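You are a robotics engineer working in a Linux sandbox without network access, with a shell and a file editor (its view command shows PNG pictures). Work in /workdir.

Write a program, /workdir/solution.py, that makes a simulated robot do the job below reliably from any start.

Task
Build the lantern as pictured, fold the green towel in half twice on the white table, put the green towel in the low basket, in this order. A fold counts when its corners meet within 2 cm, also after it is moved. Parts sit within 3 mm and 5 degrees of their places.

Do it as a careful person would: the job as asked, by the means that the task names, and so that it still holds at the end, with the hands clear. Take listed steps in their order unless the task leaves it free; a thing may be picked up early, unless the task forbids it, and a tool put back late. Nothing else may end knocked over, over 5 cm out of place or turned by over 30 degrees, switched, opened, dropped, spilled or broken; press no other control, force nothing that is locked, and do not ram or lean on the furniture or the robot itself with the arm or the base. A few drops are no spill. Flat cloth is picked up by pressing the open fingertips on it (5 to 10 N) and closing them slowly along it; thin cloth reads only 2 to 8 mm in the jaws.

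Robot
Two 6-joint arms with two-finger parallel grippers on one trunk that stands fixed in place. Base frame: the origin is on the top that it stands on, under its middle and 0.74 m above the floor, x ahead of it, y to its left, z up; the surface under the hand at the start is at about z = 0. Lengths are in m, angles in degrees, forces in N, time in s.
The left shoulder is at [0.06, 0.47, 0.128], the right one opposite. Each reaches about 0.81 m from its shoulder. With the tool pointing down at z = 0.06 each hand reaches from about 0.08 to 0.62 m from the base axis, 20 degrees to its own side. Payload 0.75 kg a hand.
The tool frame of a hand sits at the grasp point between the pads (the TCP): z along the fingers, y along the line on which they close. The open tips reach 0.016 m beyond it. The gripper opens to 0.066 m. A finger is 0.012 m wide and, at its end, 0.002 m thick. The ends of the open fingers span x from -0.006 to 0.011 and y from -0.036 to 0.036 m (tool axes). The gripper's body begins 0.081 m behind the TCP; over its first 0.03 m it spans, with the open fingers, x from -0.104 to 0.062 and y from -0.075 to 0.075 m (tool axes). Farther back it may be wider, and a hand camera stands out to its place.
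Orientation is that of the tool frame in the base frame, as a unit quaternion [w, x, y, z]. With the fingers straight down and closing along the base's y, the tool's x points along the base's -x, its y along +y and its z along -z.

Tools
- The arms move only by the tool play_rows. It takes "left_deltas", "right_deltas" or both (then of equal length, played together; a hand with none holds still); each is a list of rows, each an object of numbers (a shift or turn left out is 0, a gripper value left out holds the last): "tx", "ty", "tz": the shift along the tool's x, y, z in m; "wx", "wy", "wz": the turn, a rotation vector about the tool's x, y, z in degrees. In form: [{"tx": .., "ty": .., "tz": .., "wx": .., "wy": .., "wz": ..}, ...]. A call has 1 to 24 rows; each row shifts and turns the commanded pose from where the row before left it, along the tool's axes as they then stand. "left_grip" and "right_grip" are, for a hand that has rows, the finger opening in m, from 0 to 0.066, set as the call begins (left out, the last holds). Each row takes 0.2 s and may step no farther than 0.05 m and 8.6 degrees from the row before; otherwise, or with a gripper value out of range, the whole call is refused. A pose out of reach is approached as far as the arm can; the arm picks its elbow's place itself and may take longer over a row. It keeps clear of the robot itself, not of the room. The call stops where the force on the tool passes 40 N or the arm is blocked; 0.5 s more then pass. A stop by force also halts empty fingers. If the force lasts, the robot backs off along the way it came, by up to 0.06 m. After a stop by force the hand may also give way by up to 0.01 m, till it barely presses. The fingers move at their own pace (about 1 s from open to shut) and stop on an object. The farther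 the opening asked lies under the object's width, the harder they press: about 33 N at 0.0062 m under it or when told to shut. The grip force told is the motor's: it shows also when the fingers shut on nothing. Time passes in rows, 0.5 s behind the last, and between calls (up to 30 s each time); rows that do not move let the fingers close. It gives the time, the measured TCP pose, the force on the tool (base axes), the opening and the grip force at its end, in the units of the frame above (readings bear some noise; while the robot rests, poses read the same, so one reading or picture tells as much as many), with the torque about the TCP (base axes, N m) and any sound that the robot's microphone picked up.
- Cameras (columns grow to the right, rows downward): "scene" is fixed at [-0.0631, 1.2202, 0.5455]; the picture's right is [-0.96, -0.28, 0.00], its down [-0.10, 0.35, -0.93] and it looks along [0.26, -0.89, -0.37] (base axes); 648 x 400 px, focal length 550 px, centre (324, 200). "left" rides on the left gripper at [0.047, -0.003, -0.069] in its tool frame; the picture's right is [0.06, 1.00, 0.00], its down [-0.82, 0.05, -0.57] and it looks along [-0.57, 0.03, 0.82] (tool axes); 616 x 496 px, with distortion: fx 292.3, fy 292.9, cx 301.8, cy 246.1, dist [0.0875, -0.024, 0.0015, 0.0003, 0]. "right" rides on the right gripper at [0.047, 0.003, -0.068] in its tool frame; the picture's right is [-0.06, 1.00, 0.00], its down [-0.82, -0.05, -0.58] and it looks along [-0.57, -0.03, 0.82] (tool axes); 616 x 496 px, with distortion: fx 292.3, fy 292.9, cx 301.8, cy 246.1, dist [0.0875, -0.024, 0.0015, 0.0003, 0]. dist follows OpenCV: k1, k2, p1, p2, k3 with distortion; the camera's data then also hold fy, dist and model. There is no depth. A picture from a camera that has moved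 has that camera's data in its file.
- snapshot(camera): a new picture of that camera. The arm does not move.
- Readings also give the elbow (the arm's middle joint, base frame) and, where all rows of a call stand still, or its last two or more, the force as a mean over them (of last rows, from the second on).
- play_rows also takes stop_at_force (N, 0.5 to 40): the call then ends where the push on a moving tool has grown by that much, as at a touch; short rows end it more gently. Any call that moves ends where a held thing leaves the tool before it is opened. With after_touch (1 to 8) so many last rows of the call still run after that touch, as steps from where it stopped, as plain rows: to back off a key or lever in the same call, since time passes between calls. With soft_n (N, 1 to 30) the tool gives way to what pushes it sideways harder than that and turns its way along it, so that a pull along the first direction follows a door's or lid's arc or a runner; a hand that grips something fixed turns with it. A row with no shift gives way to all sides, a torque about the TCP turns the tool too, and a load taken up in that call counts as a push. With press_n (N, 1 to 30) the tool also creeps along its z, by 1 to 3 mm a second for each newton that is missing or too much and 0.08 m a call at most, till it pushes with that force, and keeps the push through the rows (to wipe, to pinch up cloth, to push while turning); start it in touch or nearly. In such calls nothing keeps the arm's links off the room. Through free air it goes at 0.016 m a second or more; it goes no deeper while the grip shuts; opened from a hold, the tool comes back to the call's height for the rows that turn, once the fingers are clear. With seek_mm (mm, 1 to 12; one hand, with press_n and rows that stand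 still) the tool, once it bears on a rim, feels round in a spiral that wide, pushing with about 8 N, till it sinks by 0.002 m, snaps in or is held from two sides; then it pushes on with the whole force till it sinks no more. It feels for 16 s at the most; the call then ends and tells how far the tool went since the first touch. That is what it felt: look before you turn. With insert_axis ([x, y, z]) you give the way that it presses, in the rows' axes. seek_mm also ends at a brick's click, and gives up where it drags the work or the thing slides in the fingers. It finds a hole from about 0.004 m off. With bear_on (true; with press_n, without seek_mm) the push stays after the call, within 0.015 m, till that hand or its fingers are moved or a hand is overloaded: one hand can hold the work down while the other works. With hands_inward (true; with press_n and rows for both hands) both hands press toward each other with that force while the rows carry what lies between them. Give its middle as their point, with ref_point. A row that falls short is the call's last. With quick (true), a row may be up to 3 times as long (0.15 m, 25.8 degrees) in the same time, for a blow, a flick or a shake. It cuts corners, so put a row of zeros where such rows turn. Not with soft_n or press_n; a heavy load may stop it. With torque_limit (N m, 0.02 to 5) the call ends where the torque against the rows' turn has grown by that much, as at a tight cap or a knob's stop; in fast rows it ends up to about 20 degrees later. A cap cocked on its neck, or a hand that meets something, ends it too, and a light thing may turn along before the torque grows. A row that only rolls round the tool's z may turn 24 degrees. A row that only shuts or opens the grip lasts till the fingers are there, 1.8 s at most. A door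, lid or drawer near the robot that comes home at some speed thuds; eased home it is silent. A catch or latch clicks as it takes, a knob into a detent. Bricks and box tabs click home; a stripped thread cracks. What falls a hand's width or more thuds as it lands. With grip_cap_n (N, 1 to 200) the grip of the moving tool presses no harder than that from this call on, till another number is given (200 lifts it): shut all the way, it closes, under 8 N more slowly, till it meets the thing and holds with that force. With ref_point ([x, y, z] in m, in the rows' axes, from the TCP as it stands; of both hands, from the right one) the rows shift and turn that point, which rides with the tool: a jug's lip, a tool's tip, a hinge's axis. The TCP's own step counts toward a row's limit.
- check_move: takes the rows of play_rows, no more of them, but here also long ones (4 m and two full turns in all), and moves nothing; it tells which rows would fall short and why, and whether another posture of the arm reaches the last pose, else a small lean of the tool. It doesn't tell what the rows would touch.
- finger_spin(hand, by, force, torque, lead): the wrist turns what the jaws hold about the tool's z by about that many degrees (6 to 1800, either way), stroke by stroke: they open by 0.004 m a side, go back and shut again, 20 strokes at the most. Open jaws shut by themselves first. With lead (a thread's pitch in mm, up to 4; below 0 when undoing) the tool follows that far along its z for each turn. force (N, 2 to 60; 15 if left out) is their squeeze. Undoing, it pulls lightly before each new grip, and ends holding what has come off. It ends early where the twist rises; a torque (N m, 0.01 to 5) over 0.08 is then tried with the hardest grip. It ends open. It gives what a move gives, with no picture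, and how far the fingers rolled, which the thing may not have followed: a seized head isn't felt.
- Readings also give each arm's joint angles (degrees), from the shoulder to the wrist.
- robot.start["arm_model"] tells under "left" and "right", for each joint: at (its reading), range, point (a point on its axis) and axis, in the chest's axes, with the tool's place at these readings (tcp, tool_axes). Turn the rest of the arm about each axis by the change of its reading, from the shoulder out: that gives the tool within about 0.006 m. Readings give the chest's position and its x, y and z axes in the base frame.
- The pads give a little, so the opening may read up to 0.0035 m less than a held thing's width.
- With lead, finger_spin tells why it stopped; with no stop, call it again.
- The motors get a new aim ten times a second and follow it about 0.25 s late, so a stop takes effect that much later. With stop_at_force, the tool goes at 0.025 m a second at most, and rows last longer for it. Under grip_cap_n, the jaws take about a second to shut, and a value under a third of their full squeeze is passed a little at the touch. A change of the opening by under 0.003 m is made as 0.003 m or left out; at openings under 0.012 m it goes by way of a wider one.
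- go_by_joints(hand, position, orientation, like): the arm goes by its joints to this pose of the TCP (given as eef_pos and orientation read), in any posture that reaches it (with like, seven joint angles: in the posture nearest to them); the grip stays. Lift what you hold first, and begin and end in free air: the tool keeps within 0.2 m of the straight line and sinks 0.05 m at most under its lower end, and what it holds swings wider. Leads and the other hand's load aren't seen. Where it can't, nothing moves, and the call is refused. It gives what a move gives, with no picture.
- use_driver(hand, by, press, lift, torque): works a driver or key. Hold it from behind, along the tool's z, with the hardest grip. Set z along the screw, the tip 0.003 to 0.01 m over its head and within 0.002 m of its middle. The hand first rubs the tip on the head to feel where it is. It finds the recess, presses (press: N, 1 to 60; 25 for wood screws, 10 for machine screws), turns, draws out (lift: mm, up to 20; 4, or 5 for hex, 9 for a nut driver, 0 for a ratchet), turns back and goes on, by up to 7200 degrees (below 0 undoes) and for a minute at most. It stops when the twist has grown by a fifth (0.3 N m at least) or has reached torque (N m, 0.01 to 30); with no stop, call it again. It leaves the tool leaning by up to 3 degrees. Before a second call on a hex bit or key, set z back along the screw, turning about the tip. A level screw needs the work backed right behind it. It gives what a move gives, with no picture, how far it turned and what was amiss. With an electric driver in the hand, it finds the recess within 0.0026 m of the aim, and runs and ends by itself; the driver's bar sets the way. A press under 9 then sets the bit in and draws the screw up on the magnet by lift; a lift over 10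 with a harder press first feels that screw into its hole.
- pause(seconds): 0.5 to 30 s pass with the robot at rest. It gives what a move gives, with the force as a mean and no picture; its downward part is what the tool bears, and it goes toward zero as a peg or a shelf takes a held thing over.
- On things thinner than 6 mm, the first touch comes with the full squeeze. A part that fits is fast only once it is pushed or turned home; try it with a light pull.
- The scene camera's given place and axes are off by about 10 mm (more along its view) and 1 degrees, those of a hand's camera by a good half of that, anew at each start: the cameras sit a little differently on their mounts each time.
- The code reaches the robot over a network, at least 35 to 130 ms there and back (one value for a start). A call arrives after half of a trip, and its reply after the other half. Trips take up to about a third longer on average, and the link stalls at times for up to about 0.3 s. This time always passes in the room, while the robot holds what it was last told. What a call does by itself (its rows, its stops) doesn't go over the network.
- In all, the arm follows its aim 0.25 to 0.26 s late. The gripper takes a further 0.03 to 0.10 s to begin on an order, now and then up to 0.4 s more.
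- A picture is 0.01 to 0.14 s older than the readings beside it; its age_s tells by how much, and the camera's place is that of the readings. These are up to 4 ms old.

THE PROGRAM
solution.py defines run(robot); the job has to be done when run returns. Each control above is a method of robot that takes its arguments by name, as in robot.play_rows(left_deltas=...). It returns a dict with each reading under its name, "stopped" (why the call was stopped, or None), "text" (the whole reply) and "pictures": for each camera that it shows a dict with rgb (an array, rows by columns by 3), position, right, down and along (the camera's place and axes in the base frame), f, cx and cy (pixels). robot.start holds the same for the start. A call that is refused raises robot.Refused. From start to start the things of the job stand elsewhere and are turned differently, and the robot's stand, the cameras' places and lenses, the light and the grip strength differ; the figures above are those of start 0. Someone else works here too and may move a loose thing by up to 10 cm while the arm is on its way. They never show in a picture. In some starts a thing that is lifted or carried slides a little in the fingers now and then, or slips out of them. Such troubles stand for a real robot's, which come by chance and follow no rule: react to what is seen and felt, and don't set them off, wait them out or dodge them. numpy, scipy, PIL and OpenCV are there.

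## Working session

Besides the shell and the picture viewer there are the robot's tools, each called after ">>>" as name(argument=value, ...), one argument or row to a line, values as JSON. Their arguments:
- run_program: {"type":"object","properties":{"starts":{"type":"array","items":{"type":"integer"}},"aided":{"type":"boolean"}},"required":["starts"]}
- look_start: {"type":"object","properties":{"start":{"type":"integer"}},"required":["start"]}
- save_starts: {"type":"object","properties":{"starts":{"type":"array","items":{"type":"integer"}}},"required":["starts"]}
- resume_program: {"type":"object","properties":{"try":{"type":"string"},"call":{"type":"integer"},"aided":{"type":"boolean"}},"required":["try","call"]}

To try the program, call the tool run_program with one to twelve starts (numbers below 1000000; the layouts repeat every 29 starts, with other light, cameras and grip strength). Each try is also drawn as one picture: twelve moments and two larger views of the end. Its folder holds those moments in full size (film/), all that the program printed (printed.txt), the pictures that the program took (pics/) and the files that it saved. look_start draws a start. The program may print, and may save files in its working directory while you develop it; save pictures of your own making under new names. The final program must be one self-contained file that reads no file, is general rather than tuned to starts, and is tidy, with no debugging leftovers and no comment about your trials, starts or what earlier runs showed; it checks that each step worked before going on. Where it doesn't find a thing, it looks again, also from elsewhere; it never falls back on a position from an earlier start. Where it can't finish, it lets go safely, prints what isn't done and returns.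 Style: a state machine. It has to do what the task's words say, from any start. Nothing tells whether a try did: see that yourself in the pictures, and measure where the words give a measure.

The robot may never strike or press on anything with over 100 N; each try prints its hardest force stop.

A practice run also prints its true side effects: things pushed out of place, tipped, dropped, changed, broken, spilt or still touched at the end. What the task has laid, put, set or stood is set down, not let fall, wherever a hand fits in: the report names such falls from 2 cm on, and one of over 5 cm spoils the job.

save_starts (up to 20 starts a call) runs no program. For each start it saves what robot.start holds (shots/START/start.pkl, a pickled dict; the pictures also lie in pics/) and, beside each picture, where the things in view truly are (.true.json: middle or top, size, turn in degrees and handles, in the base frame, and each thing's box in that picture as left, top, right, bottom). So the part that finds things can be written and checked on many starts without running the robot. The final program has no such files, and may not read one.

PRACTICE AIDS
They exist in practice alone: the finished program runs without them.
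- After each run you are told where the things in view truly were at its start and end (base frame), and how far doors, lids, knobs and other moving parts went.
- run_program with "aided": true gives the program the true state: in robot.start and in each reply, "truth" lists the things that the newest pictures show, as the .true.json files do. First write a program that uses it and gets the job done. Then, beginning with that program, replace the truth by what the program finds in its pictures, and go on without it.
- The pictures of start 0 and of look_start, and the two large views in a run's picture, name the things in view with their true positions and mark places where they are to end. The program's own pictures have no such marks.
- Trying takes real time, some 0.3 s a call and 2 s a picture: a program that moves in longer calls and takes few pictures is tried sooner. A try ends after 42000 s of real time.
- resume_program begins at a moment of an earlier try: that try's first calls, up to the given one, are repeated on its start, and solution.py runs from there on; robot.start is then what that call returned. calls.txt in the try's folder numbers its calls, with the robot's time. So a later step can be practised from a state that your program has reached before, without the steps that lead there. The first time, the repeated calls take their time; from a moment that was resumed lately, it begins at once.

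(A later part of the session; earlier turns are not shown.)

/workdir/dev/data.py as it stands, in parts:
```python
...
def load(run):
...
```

```bash
cd /workdir; cat src/20_camera.py; cat dev/hooks.py dev/note.py dev/from031.py dev/n.sh dev/all.sh dev/v.py; cat dev/relay.py
```

```text
# ---------------------------------------------------------------- pictures

def sample(image, pixels):
    pixels = np.asarray(pixels, np.float32)
    if pixels.ndim == 2:
        return sample(image, pixels[:, None])[:, 0]
    return cv2.remap(image, pixels[..., 0], pixels[..., 1], cv2.INTER_LINEAR, borderMode=cv2.BORDER_REPLICATE)


def blurred(image, sigma):
    return cv2.GaussianBlur(image, (0, 0), sigma)


def disc(radius):
    return cv2.getStructuringElement(cv2.MORPH_ELLIPSE, (2 * radius + 1, 2 * radius + 1))


def find_steps(image, pixels, normals, mix, reach):
    """The clearest rise of a mix of colours along each normal: its place, and its slope against the darker side."""
    steps = np.arange(-reach - 2.5, reach + 2.51, 0.5)
    profile = (sample(image, pixels[:, None] + normals[:, None] * steps[:, None]) * mix[..., None, :]).sum(2)
    rise = profile[:, 5:-3] - profile[:, 3:-5]
    before, peak, after = rise[:, :-2], rise[:, 1:-1], rise[:, 2:]
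    darker = np.minimum(np.abs(profile[:, :-10]), np.abs(profile[:, 10:]))
    contrast = peak / (darker + 0.02) * ((peak >= before) & (peak >= after))
    offset = steps[5:-5] + 0.25 * (before - after) / np.minimum(before - 2 * peak + after, -1e-9)
    best = np.arange(len(pixels)), contrast.argmax(1)
    return pixels + normals * np.clip(offset[best], -reach, reach)[:, None], contrast[best]


# Outline of a finger as its camera sees it (mm, tool frame, y from the pad outward):
# the far edge, the end and the near edge.
FINGER_EDGES = np.array([[[-20.56, 4.87, -33.32], [-1.90, -0.36, 16.0]],
                         [[-1.48, -0.14, 16.0], [6.24, -0.10, 16.0]],
                         [[7.20, 4.14, 13.89], [16.44, 20.54, -28.34]]])


def finger_points(points, side, opening):
    return (np.asarray(points) * MM + [0, opening / 2, 0]) * [1, side, 1]


class View:
    """A picture of a hand camera, with the readings that tell where it was taken from."""

    def __init__(self, picture, arm):
        self.arm, self.joints, self.opening = arm, arm.joints, arm.opening
        self.focal = np.array([picture["f"], picture["fy"]])
        self.centre = np.array([picture["cx"], picture["cy"]]) - 0.5
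        self.lens = np.array(picture["dist"], float)
        self.light = blurred((picture["rgb"].astype(np.float32) / 255) ** 2.2, 0.7)
        self.height, self.width = self.light.shape[:2]
        self.white = np.median(self.light[self.light[..., 1] >= np.percentile(self.light[..., 1], 85)], axis=0)
        self.light /= self.white
        coolness = np.clip(blurred((self.light[..., 2] + 0.03) / (self.light[..., 0] + 0.03), 0.7), 0.6, 1.05) ** 3
        self.channels = np.dstack([self.light, coolness])
        self.place()

    def place(self):
        """Takes the camera's pose and the fingers' outline from the arm's present calibration."""
        self.tool = self.arm.true_pose(self.joints)
        self.camera = self.tool * self.arm.mount
        far, end, near = FINGER_EDGES
        outline = np.array([far[0] + (far[0] - far[1]) * 0.6, far[1], near[0] + [-1, -4.5, 3], near[1],
                            near[1] + [4, 15, -6], near[1] + [4, 70, -6], [-20, 70, -50]])
        outline = np.vstack([np.linspace(a, b, 8) for a, b in zip(outline, np.roll(outline, -1, 0))])
        fingers = np.zeros((self.height, self.width), np.uint8)
        for side in (1, -1):
            points = self.arm.mount.inward(finger_points(outline, side, self.opening))
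            cv2.fillPoly(fingers, [np.int32(self.pixels(points))], 1)
        self.clear = 1 - cv2.dilate(fingers, disc(5)).astype(np.float32)
        self.clear[:3] = self.clear[-3:] = self.clear[:, :3] = self.clear[:, -3:] = 0

    def pixels(self, points):
        """Pixels of points in the camera's frame."""
        depth = np.maximum(points[..., 2], 1e-3)
        x, y = np.clip(points[..., 0] / depth, -4, 4), np.clip(points[..., 1] / depth, -4, 4)
        k1, k2, p1, p2, k3 = self.lens
        r2 = np.minimum(x * x + y * y, 2.2)
        gain = 1 + r2 * (k1 + r2 * (k2 + r2 * k3))
        bent = [x * gain + 2 * p1 * x * y + p2 * (r2 + 2 * x * x), y * gain + p1 * (r2 + 2 * y * y) + 2 * p2 * x * y]
        return np.stack(bent, -1) * self.focal + self.centre

    def project(self, points):
        return self.pixels(self.camera.inward(points))

    def shows(self, pixels):
        return sample(self.clear, pixels) > 0.99

    def from_above(self, chart, z=0.0):
        """The picture laid on the level z as a chart, and where that is valid."""
        pixels = self.project(chart.points(z))
        return sample(self.light, pixels), self.shows(pixels)


class Chart:
    """A grid on the table; rows run along x, columns along y."""

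    def __init__(self, low, high, step):
        self.low, self.step = np.array(low[:2], float), step
        self.shape = tuple(np.ceil((np.array(high[:2]) - self.low) / step).astype(int))

    def points(self, z=0.0):
        xy = self.place(np.moveaxis(np.indices(self.shape), 0, -1))
        return np.dstack([xy, np.full(self.shape, z)])

    def place(self, cells):
        return self.low + np.asarray(cells) * self.step

    def cell(self, points):
        return (np.asarray(points)[..., :2] - self.low) / self.step

    def lookup(self, image, points):
        return sample(image.astype(np.float32), self.cell(points)[..., ::-1])


def find_mount(views, nominal):
    """Where the camera sits on the hand, from the outline of the open fingers."""
    view = views[0]
    image = np.mean([v.light for v in views], axis=0)

    def outline(start):
        shares = [np.linspace(start, 0.94, 24), np.linspace(0.25, 0.75, 6), np.linspace(0.06, 1 - start, 24)]
        points = np.vstack([a + (b - a) * s[:, None] for (a, b), s in zip(FINGER_EDGES, shares)])
        ahead = points + np.vstack([np.tile(unit(b - a), (len(s), 1)) for (a, b), s in zip(FINGER_EDGES, shares)])
        both = [np.vstack([finger_points(p, side, view.opening) for side in (1, -1)]) for p in (points, ahead)]
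        return both[0], both[1], np.repeat([1, -1], len(points))[:, None]

    def mount(error):
        return Pose(nominal.p + error[:3] * MM, turned(error[3:]) @ nominal.R)

    def drawn(error, points, ahead, sides):
        pixels = view.pixels(mount(error).inward(points))
        along = unit(view.pixels(mount(error).inward(ahead)) - pixels)
        return pixels, along[:, ::-1] * [1, -1] * sides

    shifts = np.mgrid[-22:23:2, -16:17:2, -22:23:2].reshape(3, -1).T
    tips = outline(0.45)
    normals = drawn(np.zeros(6), *tips)[1]
    pixels = view.pixels(nominal.inward(tips[0][None] - shifts[:, None] * MM))
    bright = blurred(np.clip(image[..., 1] / 0.25, 0, 1), 2.5)
    score = (sample(bright, pixels + 5 * normals) - sample(bright, pixels - 5 * normals)).mean(1)
    error = np.r_[shifts[score.argmax()], 0.0, 0.0, 0.0]
    for start, reach in ((0.45, 9), (0.25, 6), (0.06, 4), (0.06, 2)):
        edges = outline(start)
        pixels, normals = drawn(error, *edges)
        found, contrast = find_steps(image, pixels, normals, np.full(3, 1 / 3), reach)
        good = (contrast > 0.4) & (found > 3).all(1) & (found < [view.width - 4, view.height - 4]).all(1)

        def misfit(e):
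            gaps = ((drawn(e, *edges)[0] - found) * normals).sum(1)
            return np.r_[gaps[good] / 0.6, e[:3] / 8, e[3:] / 0.7]

        fit = least_squares(misfit, error, loss="cauchy")
        error = fit.x
    if (np.abs(fit.fun[:-6]) < 1).sum() < 55:
        raise Trouble("the fingers do not stand out in the pictures")
    return mount(error)


import io
class Counted:
    def __init__(s,r,n): s.r=r; s.n=n; s.start=r.start; s.Refused=r.Refused
    def __getattr__(s,k):
        f=getattr(s.r,k)
        def g(**kw):
            s.n+=1; out=f(**kw)
            if out.get('stopped'): note('STOPPED',s.n,out['stopped'])
            return out
        return g
class Pick(pickle.Pickler):
    def persistent_id(s,o):
        if isinstance(o,Counted): return ('robot',)
        if isinstance(o,Shape): return ('shape',o.name)
        if isinstance(o,View): return ('none',)
        if isinstance(o,type) and globals().get(o.__name__) is o: return ('class',o.__name__)
class Unpick(pickle.Unpickler):
    def persistent_load(s,p):
        return {'robot':lambda:s.robot,'shape':lambda:globals()[p[1].upper()],'none':lambda:None,'class':lambda:globals()[p[1]]}[p[0]]()
RESUME=None; UNTIL=None; PATCH=lambda job:None
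def tr(job,tag):
    if not job.rig.robot.start.get('truth'): return
    r=job.rig.robot.r.snapshot(camera='scene'); job.rig.robot.n+=1
    t=[x for x in r.get('truth') or [] if x['name']=='green towel']
    if not t: return
    t=t[0]; c=np.array(t['own_corners']); f=lambda c:' '.join('%d,%d,%d'%tuple(np.round(p*1e3)) for p in c)
    note('TRUTH',f(c),'| out',f(np.array(t['corners'])),'top %d open %.2f'%(t['top_z']*1e3,t['lies_open']))
def tints(job,run):
    import glob
    fs=sorted(glob.glob('/workdir/runs/%s*/v0*.pkl'%run))[:30]; ds=[pickle.load(open(f,'rb')) for f in fs]
    for a in (job.rig.left,job.rig.right):
        vs=[View(d['pic'],a) for d in [d for d in ds if d['side']==a.side][:10]]; a.tint=np.median([v.white/v.white[1] for v in vs],axis=0)
def run(robot):
    if RESUME:
        import glob
        u=Unpick(open(glob.glob('/workdir/runs/%s*/ck%03d.pkl'%RESUME)[0],'rb')); u.robot=robot=Counted(robot,RESUME[1]); job=u.load()
    else:
        robot=Counted(robot,0); job=Job(robot)
    PATCH(job); t0=time.time()
    while job.state and job.state!=UNTIL:
        Pick(open('ck%03d.pkl'%robot.n,'wb')).dump(job); note('==',job.state,'call',robot.n,'real',int(time.time()-t0))
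        st=job.state; job.step()
        if st in ('turn_corner','slide_towel','fold_once','fold_twice','pick_up_towel','lay_in_basket','let_go','mend_half','mend_quarter') : tr(job,st)
    Pick(open('ck%03d.pkl'%robot.n,'wb')).dump(job); note('== end',job.state,'call',robot.n,'real',int(time.time()-t0))

import time, pickle, os
np.set_printoptions(precision=1,suppress=True,linewidth=200)
START=int(os.getcwd().split('start')[-1]) if 'start' in os.getcwd() else -1
LOG=[]
def note(*a):
    print(*['[%.2f %.2f]'%(x.match,x.extent) if isinstance(x,Sighting) else '%.1f'%x if isinstance(x,float) else x for x in a],file=open('notes.txt','a'))
_look=Arm.look
def look(self):
    r=self.rig.robot.snapshot(camera=self.side); p=r['pictures'][self.side]
    LOG.append(dict(side=self.side,pic=p,joints=self.joints,opening=self.opening,errors=self.errors.copy(),mount=(self.mount.p,self.mount.R),truth=r.get('truth')))
    pickle.dump(LOG[-1],open('v%03d.pkl'%(len(LOG)-1),'wb')); note('#',len(LOG)-1)
    return View(p,self)
Arm.look=look
def PATCH(job):
    tints(job,RESUME[0]); job.towel=None; job.state='find_basket'
#!/bin/bash
cat /workdir/runs/$1*/notes.txt | awk '/^#/{printf "#%s ",$2;next}{print}' | sed 's/  */ /g; s/\[ /[/g; s/ \]/]/g' | cut -c1-170
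#!/bin/bash
# notes and all views of a run
cd /workdir; dev/n.sh $1; n=$(ls runs/$1*/v[0-9]*.pkl | wc -l); python3 dev/v.py $1 ${2:-4} ${3:-0.6} $(seq ${4:-0} $((n-1))); date
import sys; sys.path.insert(0,'/workdir/dev')
from lib import *
def loadv(run,i,rig=None):
    run=glob.glob(f'/workdir/runs/{run}*')[0]; d=pickle.load(open(f'{run}/v{i:03d}.pkl','rb'))
    rig=rig or Rig(FakeRobot(int(run.split('start')[1]))); a=getattr(rig,d['side'])
    a.errors=d['errors']; a.mount=Pose(*d['mount']); a.joints=d['joints']; a.opening=d['opening']
    v=View(d['pic'],a); v.truth=d.get('truth'); return v
def whole(v,label='',k=0.75):
    im=cv2.resize(cv2.rotate(rgb8(v),cv2.ROTATE_180),None,fx=k,fy=k,interpolation=cv2.INTER_AREA); cv2.putText(im,str(label),(4,16),0,0.55,(0,255,255),1); return im
if __name__=='__main__':
    tiles([whole(loadv(sys.argv[1],int(i)),i,float(sys.argv[3])) for i in sys.argv[4:]],int(sys.argv[2]))
def relay(job,T,L,R,tops,bottoms,bias,spread=0.0,apex=0.19,end=(0.0,0.02)):
    for a in (L,R): tops[a]=T.take(a,tops[a])
    truth(job,'taken')
    v=unit(at_height(bottoms[L].tip-bottoms[R].tip,0)); u=np.cross(UP,v); out={L:v,R:-v}
    Rs={a:a.target.R for a in (L,R)}
    T.carry({a:[(tops[a].inset(HELD)-u*0.02+UP*0.05,Rs[a])] for a in (L,R)},[4])
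    for a in (L,R):
        b=find_corner(a.look(),bottoms[a],0.025,uppermost=False); bottoms[a]=b or bottoms[a]
    v=unit(at_height(bottoms[L].tip-bottoms[R].tip,0)); u=np.cross(UP,v); out={L:v,R:-v}
    Rs={a:about_z(wrapped(heading(-u-out[a])-tops[a].inward))@Rs[a] for a in (L,R)}
    g={a:at_height(bottoms[a].tip,0)-(u+out[a])*HELD/2**.5 for a in (L,R)}
    T.carry({a:[(g[a]-u*(apex-bias+0.02)+UP*apex+out[a]*spread,Rs[a])] for a in (L,R)},[9]); truth(job,'apex'); note(L.tips*1e3,R.tips*1e3,L.force,R.force)
    T.carry({a:[(g[a]-u*(apex-bias)+UP*apex+out[a]*spread,Rs[a]),(g[a]-u*(0.04-min(bias,0.02))+UP*0.04+out[a]*spread,Rs[a]),(g[a]-u*end[0]+UP*end[1]+out[a]*spread,Rs[a])] for a in (L,R)},[2,10,4]); truth(job,'down'); note((L.tips-g[L])*1e3,(R.tips-g[R])*1e3,L.force,R.force,L.opening*1e3,R.opening*1e3)
    T.release(L,R,opening=0.04); truth(job,'released')
    for a in (L,R):
        t=find_corner(a.look(),Corner(at_height(bottoms[a].tip,level(2)),bottoms[a].inward),0.04)
        note('err',a.side,t and (t.tip-bottoms[a].tip)*1e3); tops[a]=t or Corner(at_height(bottoms[a].tip,level(2)),bottoms[a].inward)
def fold2(job,T,L,R,got,goals,spin,pitch,bias=0.01,apex=0.125,end=(0.0,0.035),held=0.013):
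    v=unit(at_height(goals[L].tip-goals[R].tip,0)); u=np.cross(UP,v); out={L:v,R:-v}
    Rs={a:a.target.R for a in (L,R)}
    g={a:at_height(goals[a].tip,0)-(u+out[a])*held/2**.5 for a in (L,R)}
    def ax(a,share): return turned(v*(-pitch)*share)@about_z(spin*share*(1 if a is L else -1))@Rs[a]
    T.carry({a:[(g[a]-u*(apex-bias+0.025)+UP*apex,ax(a,0.6))] for a in (L,R)},[9]); truth(job,'apex')
    T.carry({a:[(g[a]-u*(apex-bias)+UP*apex,ax(a,0.7)),(g[a]-u*(0.055-bias)+UP*0.055,ax(a,1)),(g[a]-u*end[0]+UP*end[1],ax(a,1))] for a in (L,R)},[2,6,4]); truth(job,'down'); note((L.tips-g[L])*1e3,(R.tips-g[R])*1e3,L.force,R.force,L.opening*1e3,R.opening*1e3)
    L.look(); R.look()
    T.release(L,R,opening=0.05); truth(job,'released')
def sideviews(job,T,L,R,goals):
    T.park(R); L.travel(T.camera_over(L,goals[L].tip+[0.03,-0.02,0],-70,0.13,20),0.15,OPEN); L.look(); T.park(L)
    R.travel(T.camera_over(R,goals[R].tip+[0.03,0.02,0],70,0.13,20),0.15,OPEN); R.look(); T.look_at(np.array([0.27,-0.01,0]))
def hangfold(job,T,L,R,got,top=0.33,x0=0.17,touch=0.275,trail=0.05,half=0.15,look=True):
    span=length((got[L].inset(HELD)-got[R].inset(HELD))[:2]); y=(got[L].tip[1]+got[R].tip[1])/2
    Rs={a:about_z(wrapped((-45 if a is L else 45)-got[a].inward))@a.target.R for a in (L,R)}
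    def st(*pts): return {a:[(np.array([x,y+(span/2 if a is L else -span/2),z]),Rs[a]) for x,z in pts] for a in (L,R)}
    T.carry(st((x0+0.02,0.1),(x0,top),(x0,top)),[5,10,3]); truth(job,'hanging')
    T.carry(st((x0+trail,touch),(x0+trail+0.05,touch-0.03)),[5,4]); truth(job,'trailing')
    xa=x0+trail+0.05+(touch-0.03-half)
    T.carry(st((xa,half)),[7]); truth(job,'apex'); 
    vs={a:a.look() for a in (L,R)}
    T.carry(st((xa-half+0.07,0.08)),[6]); truth(job,'mid')
    vs={a:a.look() for a in (L,R)}
    return Rs,vs
def rolled(a,L,d,t,l0,l1,az0,az1=0,roll0=0):
    sg=1 if a is L else -1
    return hand_axes(az0+wrapped(-sg*90-sg*d*az1-az0)*t,l0+(l1-l0)*t)@about_z(roll0-sg*d*180*t)
def rollfold(job,T,L,R,goals,ways,l1=52,bias=0.01,apex=0.125,end=(0.0,0.038),held=(0.009,0.014),look=True):
    v=unit(at_height(goals[L].tip-goals[R].tip,0)); u=np.cross(v,UP); out={L:v,R:-v}
    g={a:at_height(goals[a].tip,0)-u*held[0]-out[a]*held[1] for a in (L,R)}
    def ax(a,t): return rolled(a,L,1,t,ways[a][1],l1,ways[a][0])
    s0={a:at_height(a.tips,0) for a in (L,R)}; ap={a:g[a]-u*(apex-bias+0.02) for a in (L,R)}
    T.carry({a:[((s0[a]+ap[a])/2+UP*apex*0.6,ax(a,0.25)),(ap[a]+UP*apex,ax(a,0.5))] for a in (L,R)},[7,7]); truth(job,'apex')
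    T.carry({a:[(g[a]-u*(apex-bias)+UP*apex,ax(a,0.6)),(g[a]-u*(0.055-bias)+UP*0.055,ax(a,0.9)),(g[a]-u*end[0]+UP*end[1],ax(a,1))] for a in (L,R)},[3,8,4]); truth(job,'down'); note((L.tips-g[L])*1e3,(R.tips-g[R])*1e3,L.force,R.force,L.opening*1e3,R.opening*1e3)
    L.look(); R.look()
    T.rig.play({a:[None]*4 for a in (L,R)},{a:0.04 for a in (L,R)},free=False)
    T.carry({a:[(a.target.outward(TIPS)+UP*0.04+out[a]*0.03,a.target.R)] for a in (L,R)},[4]); truth(job,'released')
def relay2(job,T,L,R,tops,bottoms,stops,spread=0.003,take=True,spin=0,mark=None):
    if take:
        for a in (L,R): tops[a]=T.take(a,tops[a])
        truth(job,'taken')
        v=unit(at_height(bottoms[L].tip-bottoms[R].tip,0)); u=np.cross(UP,v)
        T.carry({a:[(tops[a].inset(HELD)-u*0.02+UP*0.05,a.target.R)] for a in (L,R)},[4])
        for a in (L,R):
            b=find_corner(a.look(),bottoms[a],0.025,uppermost=False); bottoms[a]=b or bottoms[a]
        if mark: mark('lifted')
    Rs={a:a.target.R for a in (L,R)}
    v=unit(at_height(bottoms[L].tip-bottoms[R].tip,0)); u=np.cross(UP,v); out={L:v,R:-v}
    Rs={a:about_z(wrapped(heading(-u-out[a])-tops[a].inward)+spin*(-1 if a is L else 1))@Rs[a] for a in (L,R)}
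    g={a:at_height(bottoms[a].tip,0)-(u+out[a])*HELD/2**.5 for a in (L,R)}
    for part in stops:
        T.carry({a:[(g[a]-u*s+UP*z+out[a]*spread,Rs[a]) for s,z,n in part] for a in (L,R)},[n for s,z,n in part]); truth(job,'at')
        note(*[(a.tips-g[a])@np.c_[v,u,UP]*1e3 for a in (L,R)],L.opening*1e3,R.opening*1e3)
    T.release(L,R,opening=0.04); truth(job,'released')
    for a in (L,R):
        t=find_corner(a.look(),Corner(at_height(bottoms[a].tip,level(2)),bottoms[a].inward),0.04)
        note('err',a.side,t and (t.tip-bottoms[a].tip)*1e3); tops[a]=t or Corner(at_height(bottoms[a].tip,level(2)),bottoms[a].inward)
def direct(job,T,L,R,got,bottoms,spin=0,bl=0.008,br=-0.029,lat=(0.006,0.006),endr=(0.075,0.045),l1=0):
    v=unit(at_height(bottoms[L].tip-bottoms[R].tip,0)); u=np.cross(UP,v); out={L:v,R:-v}
    g={L:at_height(bottoms[L].tip,0)-u*0.009-v*lat[0],R:at_height(bottoms[R].tip,0)+v*lat[1]}
    RL=hand_axes(heading(-u-v)); RR=hand_axes(got[R].inward-spin,l1)
    P=lambda a,s,z:g[a]-u*s+UP*z
    def go(l,r,n,tag):
        T.carry({L:[(P(L,*x),RL) for x in l],R:[(P(R,*x),RR) for x in r]},n); truth(job,tag); note(*[(a.tips-g[a])@np.c_[v,u,UP]*1e3 for a in (L,R)],L.opening*1e3,R.opening*1e3)
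    go([(0.215-bl,0.215)],[(0.215-br,0.215)],[14],'apex')
    go([(0.06-bl,0.06),(0.004,0.028)],[(0.06-br,0.06),endr],[10,4],'down')
    L.look(); R.look()
    T.release(L,R,opening=0.04); truth(job,'released')
def take_near(job,T,L,R,c,inl=0.013,inr=0.016):
    ways={}
    def way(a,c):
        sg=1 if a is L else -1; az=c.inward
        for l in range(42,-1,-2):
            if all(a.joints_for(tips_at(c.inset(0.01)+UP*z+np.array([x,0,0]),rolled(a,L,1,t,l,52,az)),4) is not None for x,z,t in ((0,0,0),(0,0.05,0),(0.03,0.035,0.12),(0.06,0.075,0.25),(0.09,0.1,0.37))): break
        ways[a]=(az,l); note('way',az,l); return hand_axes(az,l)
    T.way_to=way
    try:
        got={L:T.take(L,Corner(at_height(c[3].tip,level(2)),c[3].inward),2,0.02,inl)}
        got[R]=T.take(R,Corner(at_height(c[0].tip,level(2)),c[0].inward),2,0.03,inr,uppermost=False)
    finally: del T.way_to
    job.got=got; job.ways=ways; job.goals={L:c[2],R:c[1]}; truth(job,'taken')
def views2(job,T,L,R):
    g=job.goals
    T.park(R); L.travel(T.camera_over(L,g[L].tip-[0.05,0.02,0],-90,0.13,20),0.15,OPEN); L.look(); T.park(L)
    R.travel(T.camera_over(R,g[R].tip+[-0.06,0.02,0],80,0.13,26),0.15,OPEN); R.look(); T.look_at((g[L].tip+g[R].tip)/2-[0.07,0,0])
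def carry_in(job,T,L,R,k,mid,D=0.255):
    R0=R.target.R; inward=k.inward
    u=direction(-33); corner=mid+np.array([-0.113,0.075,0]); RB=hand_axes(147,0)
    T.carry({R:[(k.inset(0.06)+UP*0.10,R0),(k.inset(0.13)+UP*0.38,hand_axes(inward+180))]},[6,10]); truth(job,'hanging'); note(R.opening*1e3); 
    L.travel(L.viewpoint(np.array([0.3,0.25,0.25]),R.tips-UP*0.15),0.15,OPEN); L.look()
    T.carry({R:[(corner+u*(D-0.01)+UP*0.38,RB)]*2},[20,3]); truth(job,'over'); R.look()
    T.carry({R:[(corner+u*(D-0.01)+UP*D,RB),(corner+u*0.13+UP*0.14,RB)]},[6,8]); truth(job,'half'); R.look()
    T.carry({R:[(corner+u*0.035+UP*0.05,RB),(corner+u*0.02+UP*0.025,RB)]},[8,3]); truth(job,'down'); note(R.opening*1e3,R.force)
    T.release(R,opening=0.04); truth(job,'released'); R.look()
    R.travel(T.camera_over(R,mid,0,0.3),0.15,OPEN); R.look()
def pinch(job,T,a,k,inset,press=10,opening=OPEN):
    Rk=T.way_to(a,Corner(k.inset(inset-INSET),k.inward)); p=k.inset(inset)
    a.travel(tips_at(at_height(p,0.06),Rk),0.1,opening)
    h=T.touch(a,at_height(p,0.016),Rk); note('touch',h*1e3,a.force)
    a.hold_still(6,press_n=press); note('pressed',a.tips[2]*1e3,a.force)
    a.hold_still(10,grip=0,press_n=press); note('shut',a.tips[2]*1e3,a.force,a.opening*1e3)
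def carry_in(job,T,L,R,k,mid,inset,D=0.265):
    R0=R.target.R; inward=k.inward; D=D-inset
    u=direction(-30); corner=mid+np.array([-0.113,0.070,0])+u*inset; RB=hand_axes(150,0)
    T.carry({R:[(k.inset(inset+0.05)+UP*0.10,R0),(k.inset(0.16)+UP*(D+0.10),hand_axes(inward+180))]},[6,10]); truth(job,'hanging'); note(R.opening*1e3); 
    L.travel(L.viewpoint(np.array([0.25,0.17,0.22]),R.tips-UP*0.12),0.15,OPEN); L.look()
    T.carry({R:[(corner+u*(D-0.01)+UP*(D+0.10),RB)]*2},[20,3]); truth(job,'over'); R.look()
    T.carry({R:[(corner+u*(D-0.01)+UP*D,RB),(corner+u*0.11+UP*0.125,RB)]},[6,8]); truth(job,'half'); R.look()
    T.carry({R:[(corner+u*0.02+UP*0.045,RB),(corner+UP*0.025,RB)]},[8,3]); truth(job,'down'); note(R.opening*1e3,R.force)
    T.release(R,opening=0.055); truth(job,'released'); R.look()
    R.travel(T.camera_over(R,mid,0,0.3),0.15,OPEN); R.look()
```

```bash
cd /workdir; dev/n.sh 064 | grep -E "TRUTH|==|take|^w|way|carried|room|misfit|slid|TROUBLE" | head -70; ls runs | tail -20; cat runs/064*/printed.txt | head -20
```

```text
== find_basket call 143 real 0
== look_at_towel call 150 real 8
== turn_corner call 158 real 16
way left 0.0 180 0 15
take left touch 5.0 shut [1.1 0.9 7.8] lean 15.0
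w 6.6
room 149.0
carried [-1.8 -0.3 -0.7] 3.6
TRUTH 237,-319,3 384,-197,8 520,121,3 226,130,3 | out 226,130,3 237,-319,3 409,-304,14 520,121,3 top 18 open 0.91
== look_at_towel call 172 real 49
== slide_towel call 183 real 61
slid left 0 [271. 85.8 0.] [-51.3 80.7 0.] 0.0 [2.2 -1.1 3.6] [3.8 -6.7 1.7]
TRUTH 192,-246,3 340,-125,8 472,204,3 177,210,3 | out 177,210,3 192,-246,3 364,-233,14 472,204,3 top 18 open 0.93
== look_at_towel call 191 real 76
== fold_once call 202 real 87
way left 0.0 0 0 27
take left touch 7.6 shut [-0.6 -2.2 11.9] lean 27.0
w 0.0
take left touch 7.6 shut [-1. -1.3 9.1] lean 27.0
w 2.0
way right 0.0 0 0 21
take right touch 1.8 shut [0.1 1.5 1.8] lean 21.0
w 4.6
room 32.9 51.6
carried [-2. -3.4 -2.7] [5.8 -0.3 3.7] 1.7 4.6
TRUTH 180,225,3 470,207,10 470,205,3 175,205,3 | out 185,-3,4 476,-22,8 470,207,10 180,225,3 top 22 open 0.52
== look_at_towel call 232 real 177
== slide_towel call 240 real 187
slid left 3 [342.5 23.9 0.] [13. -48.3 0.] 6.2 [3.4 2.4 7.] [-6.6 11.9 3.2]
TRUTH 182,170,3 467,181,10 468,179,3 178,149,3 | out 182,170,3 202,-55,22 499,-45,6 467,181,10 top 22 open 0.52
== look_at_towel call 248 real 210
== check_half call 252 real 213
misfit left [-4. 1.]
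misfit left [-2. 0.]
== fold_twice call 257 real 220
take left touch 2.9 shut [-0.2 -1. 2.9] lean 36.0
w 3.3
take right touch 3.5 shut [3.6 0.5 3.5] lean 34.0
w 4.6
room 19.3 -16.1
carried [-3.3 -2.2 -0.] [-0.2 1.4 3.1] 2.6 4.6
TRUTH 472,179,22 456,186,9 457,184,3 319,-15,3 | out 322,129,12 416,-75,5 547,-21,12 472,179,22 top 43 open 0.31
== look_at_towel call 282 real 317
== slide_towel call 289 real 327
slid left 0 [371.2 42.6 0.] [-85.5 31.9 0.] -13.8 [4.5 2. 10.] [5.5 -8.6 0.1]
TRUTH 399,205,22 388,211,9 389,209,3 245,15,3 | out 245,143,12 342,-48,4 479,3,7 388,211,9 top 44 open 0.31
== look_at_towel call 295 real 349
== slide_towel call 299 real 352
slid left 0 [320.5 34.5 0.] [-22.1 -2.8 0.] -14.0 [7.9 1.2 15.9] [6.3 -8.1 2.9]
TRUTH 398,201,22 387,207,9 388,205,3 226,17,3 | out 239,144,11 326,-48,21 467,-5,7 387,207,9 top 43 open 0.32
== look_at_towel call 305 real 372
== check_half call 309 real 375
misfit left [7. -8.]
misfit left [18. 1.]
== fold_twice call 314 real 383
take left touch 6.9 shut [0.5 -3.2 6.8] lean 38.0
w 6.9
TROUBLE a corner of the towel is not where it was
TRUTH 399,202,22 380,208,9 384,207,3 220,44,3 | out 245,161,10 317,-40,21 462,-8,6 399,202,22 top 45 open 0.30
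== let_go call 333 real 440
TRUTH 407,201,23 390,209,9 393,207,3 220,35,3 | out 242,160,5 318,-41,21 462,-9,6 407,201,23 top 44 open 0.32
== look_at_towel call 336 real 451
== check_half call 341 real 458
misfit left [12. -10.]
misfit left [31. 0.]
== fold_twice call 346 real 467
take left touch 8.7 shut [3.3 -5.4 8.6] lean 38.0
w 6.3
TROUBLE a corner of the towel is not where it was
TRUTH 401,204,21 381,208,9 382,205,3 214,57,3 | out 246,162,4 311,-33,23 459,-9,5 401,204,21 top 47 open 0.30
045_start107
046_start107
047_start107
048_start107
049_start107
050_start107
051_start107
052_start107
053_start107
054_start107
055_start107
056_start107
057_start107
058_start107
059_start107
060_start107
061_start107
062_start107
063_start107
064_start107
fold_twice: a corner of the towel is not where it was
fold_twice: a corner of the towel is not where it was
fold_twice: a corner of the towel is not where it was
fold_twice: a corner of the towel is not where it was
```

```bash
cd /workdir; python3 - <<'E'
import json,glob
f=glob.glob('shots/3/**/*scene*.true.json',recursive=True)[0]
d=json.load(open(f))
ts=d if isinstance(d,list) else d.get('things',d)
for t in ts:
    if 'towel' in t['name'] or 'basket' in t['name']: print(json.dumps(t))
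E
ls runs/064*/ | tr '\n' ' ' | cut -c1-900
```

```text
{"name": "green towel", "centre": [0.371, -0.112, 0.004], "corners": [[0.314, 0.042, 0.004], [0.238, -0.346, 0.003], [0.413, -0.325, 0.014], [0.489, 0.13, 0.003]], "top_z": 0.018, "own_corners": [[0.238, -0.346, 0.003], [0.378, -0.221, 0.008], [0.489, 0.13, 0.003], [0.402, -0.053, 0.008]], "lies_open": 0.81, "box": [281, 138, 457, 274]}
{"name": "low basket", "top": [0.398, -0.463, 0.004], "size": [0.182, 0.362], "yaw": -91.0}
{"name": "low basket", "centre": [0.398, -0.463, 0.034], "size": [0.194, 0.374, 0.068], "yaw": -91.0, "tilt": 0, "foot_top_z": [0.0, 0.068], "box": [462, 136, 570, 303]}
calls.txt ck143.pkl ck150.pkl ck158.pkl ck172.pkl ck183.pkl ck191.pkl ck202.pkl ck232.pkl ck240.pkl ck248.pkl ck252.pkl ck257.pkl ck282.pkl ck289.pkl ck295.pkl ck299.pkl ck305.pkl ck309.pkl ck314.pkl ck333.pkl ck336.pkl ck341.pkl ck346.pkl ck365.pkl ck368.pkl ck373.pkl ck378.pkl ck395.pkl ck398.pkl ck403.pkl ck408.pkl ck425.pkl ck428.pkl ck433.pkl ck441.pkl ck446.pkl ck453.pkl ck457.pkl ck463.pkl ck467.pkl ck474.pkl ck478.pkl ck485.pkl ck489.pkl ck497.pkl ck501.pkl ck507.pkl ck511.pkl ck518.pkl ck522.pkl ck530.pkl ck534.pkl ck540.pkl ck544.pkl ck551.pkl film film.png notes.txt pics printed.txt solution.py v000.pkl v001.pkl v002.pkl v003.pkl v004.pkl v005.pkl v006.pkl v007.pkl v008.pkl v009.pkl v010.pkl v011.pkl v012.pkl v013.pkl v014.pkl v015.pkl v016.pkl v017.pkl v018.pkl v019.pkl v020.pkl v021.pkl v022.pkl v023.pkl v024.pkl v025.pkl v026.pkl v027.pkl v028.pkl v029.pkl v030.pkl v031.pkl
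```

```bash
cd /workdir; for r in 050 051 052; do echo "--- $r"; dev/n.sh $r | grep -E "TRUTH|^w |take|way" | cut -c1-130 | head -14; done; echo; dev/n.sh 063 | grep -E "TRUTH" | cut -c1-130; tail -30 runs/051*/solution.py | cut -c1-220
```

```text
--- 050
way left 0.0 0 0 36
take left touch 7.0 3.5 shut [-0.5 -1.4 7.3] w 4.0 lean 36.0
way right 0.0 0 0 21
take right touch 1.6 10.7 shut [0. 1.1 1.7] w 5.0 lean 21.0
TRUTH taken 231,-248,15 368,-130,18 474,210,3 184,188,5 | out 184,188,5 231,-248,15 438,-183,6 474,210,3 top 20.0 open 0.91
== mark taken 215
TRUTH apex 210,-54,232 479,8,222 474,210,3 184,188,5 | out 184,188,5 210,-54,232 502,-16,5 474,210,3 top 232.0 open 0.54
TRUTH down 202,111,61 469,205,35 474,215,3 183,187,7 | out 183,187,7 206,-27,19 505,-6,4 474,215,3 top 61.0 open 0.51
#2 #3 TRUTH released 183,192,8 465,218,7 474,214,3 182,188,3 | out 183,192,8 207,-29,18 505,-7,3 474,214,3 top 21.0 open 0.52
--- 051
way 318.5 36
take left touch 3.3 19.1 shut [0.4 -1.1 3.2] w 3.0 lean 36.0
way 409.5 38
take right touch 4.0 10.3 shut [2.6 -0.8 4.] w 4.0 lean 38.0
TRUTH taken 185,188,16 463,218,8 471,216,3 185,188,3 | out 185,188,3 210,-24,16 501,-9,4 471,216,3 top 30.0 open 0.50
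== mark taken2 247
TRUTH apex 321,184,138 463,218,8 472,216,3 316,175,131 | out 312,208,20 334,-19,36 502,-8,4 472,216,3 top 139.0 open 0.31
TRUTH down 459,206,47 467,219,8 476,216,3 459,189,50 | out 336,209,17 372,-13,19 509,-7,5 476,216,3 top 50.0 open 0.26
#5 #6 TRUTH released 480,206,11 467,219,8 476,216,3 462,208,25 | out 332,208,14 369,-14,16 509,-7,4 476,216,3 top 45.0 open 0.27
--- 052
TRUTH dragged 452,40,11 440,52,8 449,50,3 433,43,25 | out 304,41,13 337,-180,11 479,-174,4 449,50,3 top 39.0 open 0.28
way right 0.0 180 0 21
take right touch 8.7 8.3 shut [0.5 2.7 8.6] w 6.3 lean 21.0
TRUTH taken 450,43,18 445,43,23 433,62,3 436,35,26 | out 309,47,9 351,-173,12 492,-150,5 433,62,3 top 39.0 open 0.26
#3 == mark taken 282
TRUTH hanging 368,-46,410 362,-49,414 324,4,155 355,-59,415 | out 239,-59,134 378,-172,203 399,-108,221 324,4,155 top 418.0 open 0
#4 TRUTH over 475,-504,374 476,-509,382 447,-459,7 422,-546,21 | out 422,-546,21 529,-563,196 563,-448,18 525,-412,7 top 402.0 ope
#5 TRUTH half 375,-436,139 379,-441,146 447,-459,7 427,-545,28 | out 362,-511,83 573,-544,23 553,-435,13 375,-436,139 top 159.0 op
#6 TRUTH down 284,-378,25 288,-384,33 425,-462,7 423,-548,26 | out 308,-500,21 565,-512,36 535,-426,17 284,-378,25 top 81.0 open 0
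TRUTH released 295,-359,11 298,-363,7 428,-452,7 422,-538,25 | out 312,-491,22 532,-525,20 550,-442,10 295,-359,11 top 80.0 open 0

TRUTH start 372,-92,11 360,-79,8 369,-82,3 353,-89,25 | out 224,-86,13 250,-308,10 392,-307,4 369,-82,3 top 39.0 open 0.27
TRUTH taken 369,-95,42 363,-93,42 360,-88,26 349,-105,53 | out 240,-64,30 254,-287,11 396,-287,4 369,-88,10 top 53.0 open 0.25
TRUTH hanging 368,-221,369 360,-217,369 358,-212,352 345,-226,379 | out 251,-174,338 288,-279,143 400,-243,188 388,-163,155 top 37
#3 TRUTH over 503,-383,367 498,-399,371 489,-399,347 504,-408,379 | out 439,-488,324 537,-490,189 534,-356,189 454,-360,155 top 37
#4 TRUTH half 396,-382,161 391,-398,164 383,-398,140 398,-407,173 | out 369,-386,33 343,-496,119 525,-482,18 518,-370,46 top 173.0
#5 TRUTH down 288,-380,68 285,-395,71 277,-395,46 292,-404,80 | out 276,-389,30 260,-515,32 482,-495,20 472,-372,38 top 80.0 open 
TRUTH released 261,-376,21 248,-389,15 261,-376,11 252,-401,34 | out 248,-389,15 261,-525,25 483,-496,19 473,-373,38 top 43.0 open
        T.carry({L:[(P(L,*x),RL) for x in l],R:[(P(R,*x),RR) for x in r]},n); truth(job,tag); note(*[(a.tips-g[a])@np.c_[v,u,UP]*1e3 for a in (L,R)],L.opening*1e3,R.opening*1e3)
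    go([(0.215-bl,0.215)],[(0.215-br,0.215)],[14],'apex')
    go([(0.06-bl,0.06),(0.004,0.028)],[(0.06-br,0.06),endr],[10,4],'down')
    L.look(); R.look()
    T.release(L,R,opening=0.04); truth(job,'released')
def take_near(job,T,L,R,c,inl=0.013,inr=0.016):
    ways={}
    def way(a,c):
        sg=1 if a is L else -1; az=c.inward
        for l in range(42,-1,-2):
            if all(a.joints_for(tips_at(c.inset(0.01)+UP*z+np.array([x,0,0]),rolled(a,L,1,t,l,52,az)),4) is not None for x,z,t in ((0,0,0),(0,0.05,0),(0.03,0.035,0.12),(0.06,0.075,0.25),(0.09,0.1,0.37))): break
        ways[a]=(az,l); note('way',az,l); return hand_axes(az,l)
    T.way_to=way
    try:
        got={L:T.take(L,Corner(at_height(c[3].tip,level(2)),c[3].inward),2,0.02,inl)}
        got[R]=T.take(R,Corner(at_height(c[0].tip,level(2)),c[0].inward),2,0.03,inr,uppermost=False)
    finally: del T.way_to
    job.got=got; job.ways=ways; job.goals={L:c[2],R:c[1]}; truth(job,'taken')
def views2(job,T,L,R):
    g=job.goals
    T.park(R); L.travel(T.camera_over(L,g[L].tip-[0.05,0.02,0],-90,0.13,20),0.15,OPEN); L.look(); T.park(L)
    R.travel(T.camera_over(R,g[R].tip+[-0.06,0.02,0],80,0.13,26),0.15,OPEN); R.look(); T.look_at((g[L].tip+g[R].tip)/2-[0.07,0,0])
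RESUME=('050_start107',224)
@experiment
def PATCH(job,T,L,R,mark):
    T.spots=[np.array([0.36,0.1,0]),np.array([0.34,-0.001,0])]
    c=job.c=T.look_over().corners; T.park(R); mark('seen')
    take_near(job,T,L,R,c); mark('taken2')
    rollfold(job,T,L,R,job.goals,job.ways); mark('fold2')
    views2(job,T,L,R)
```

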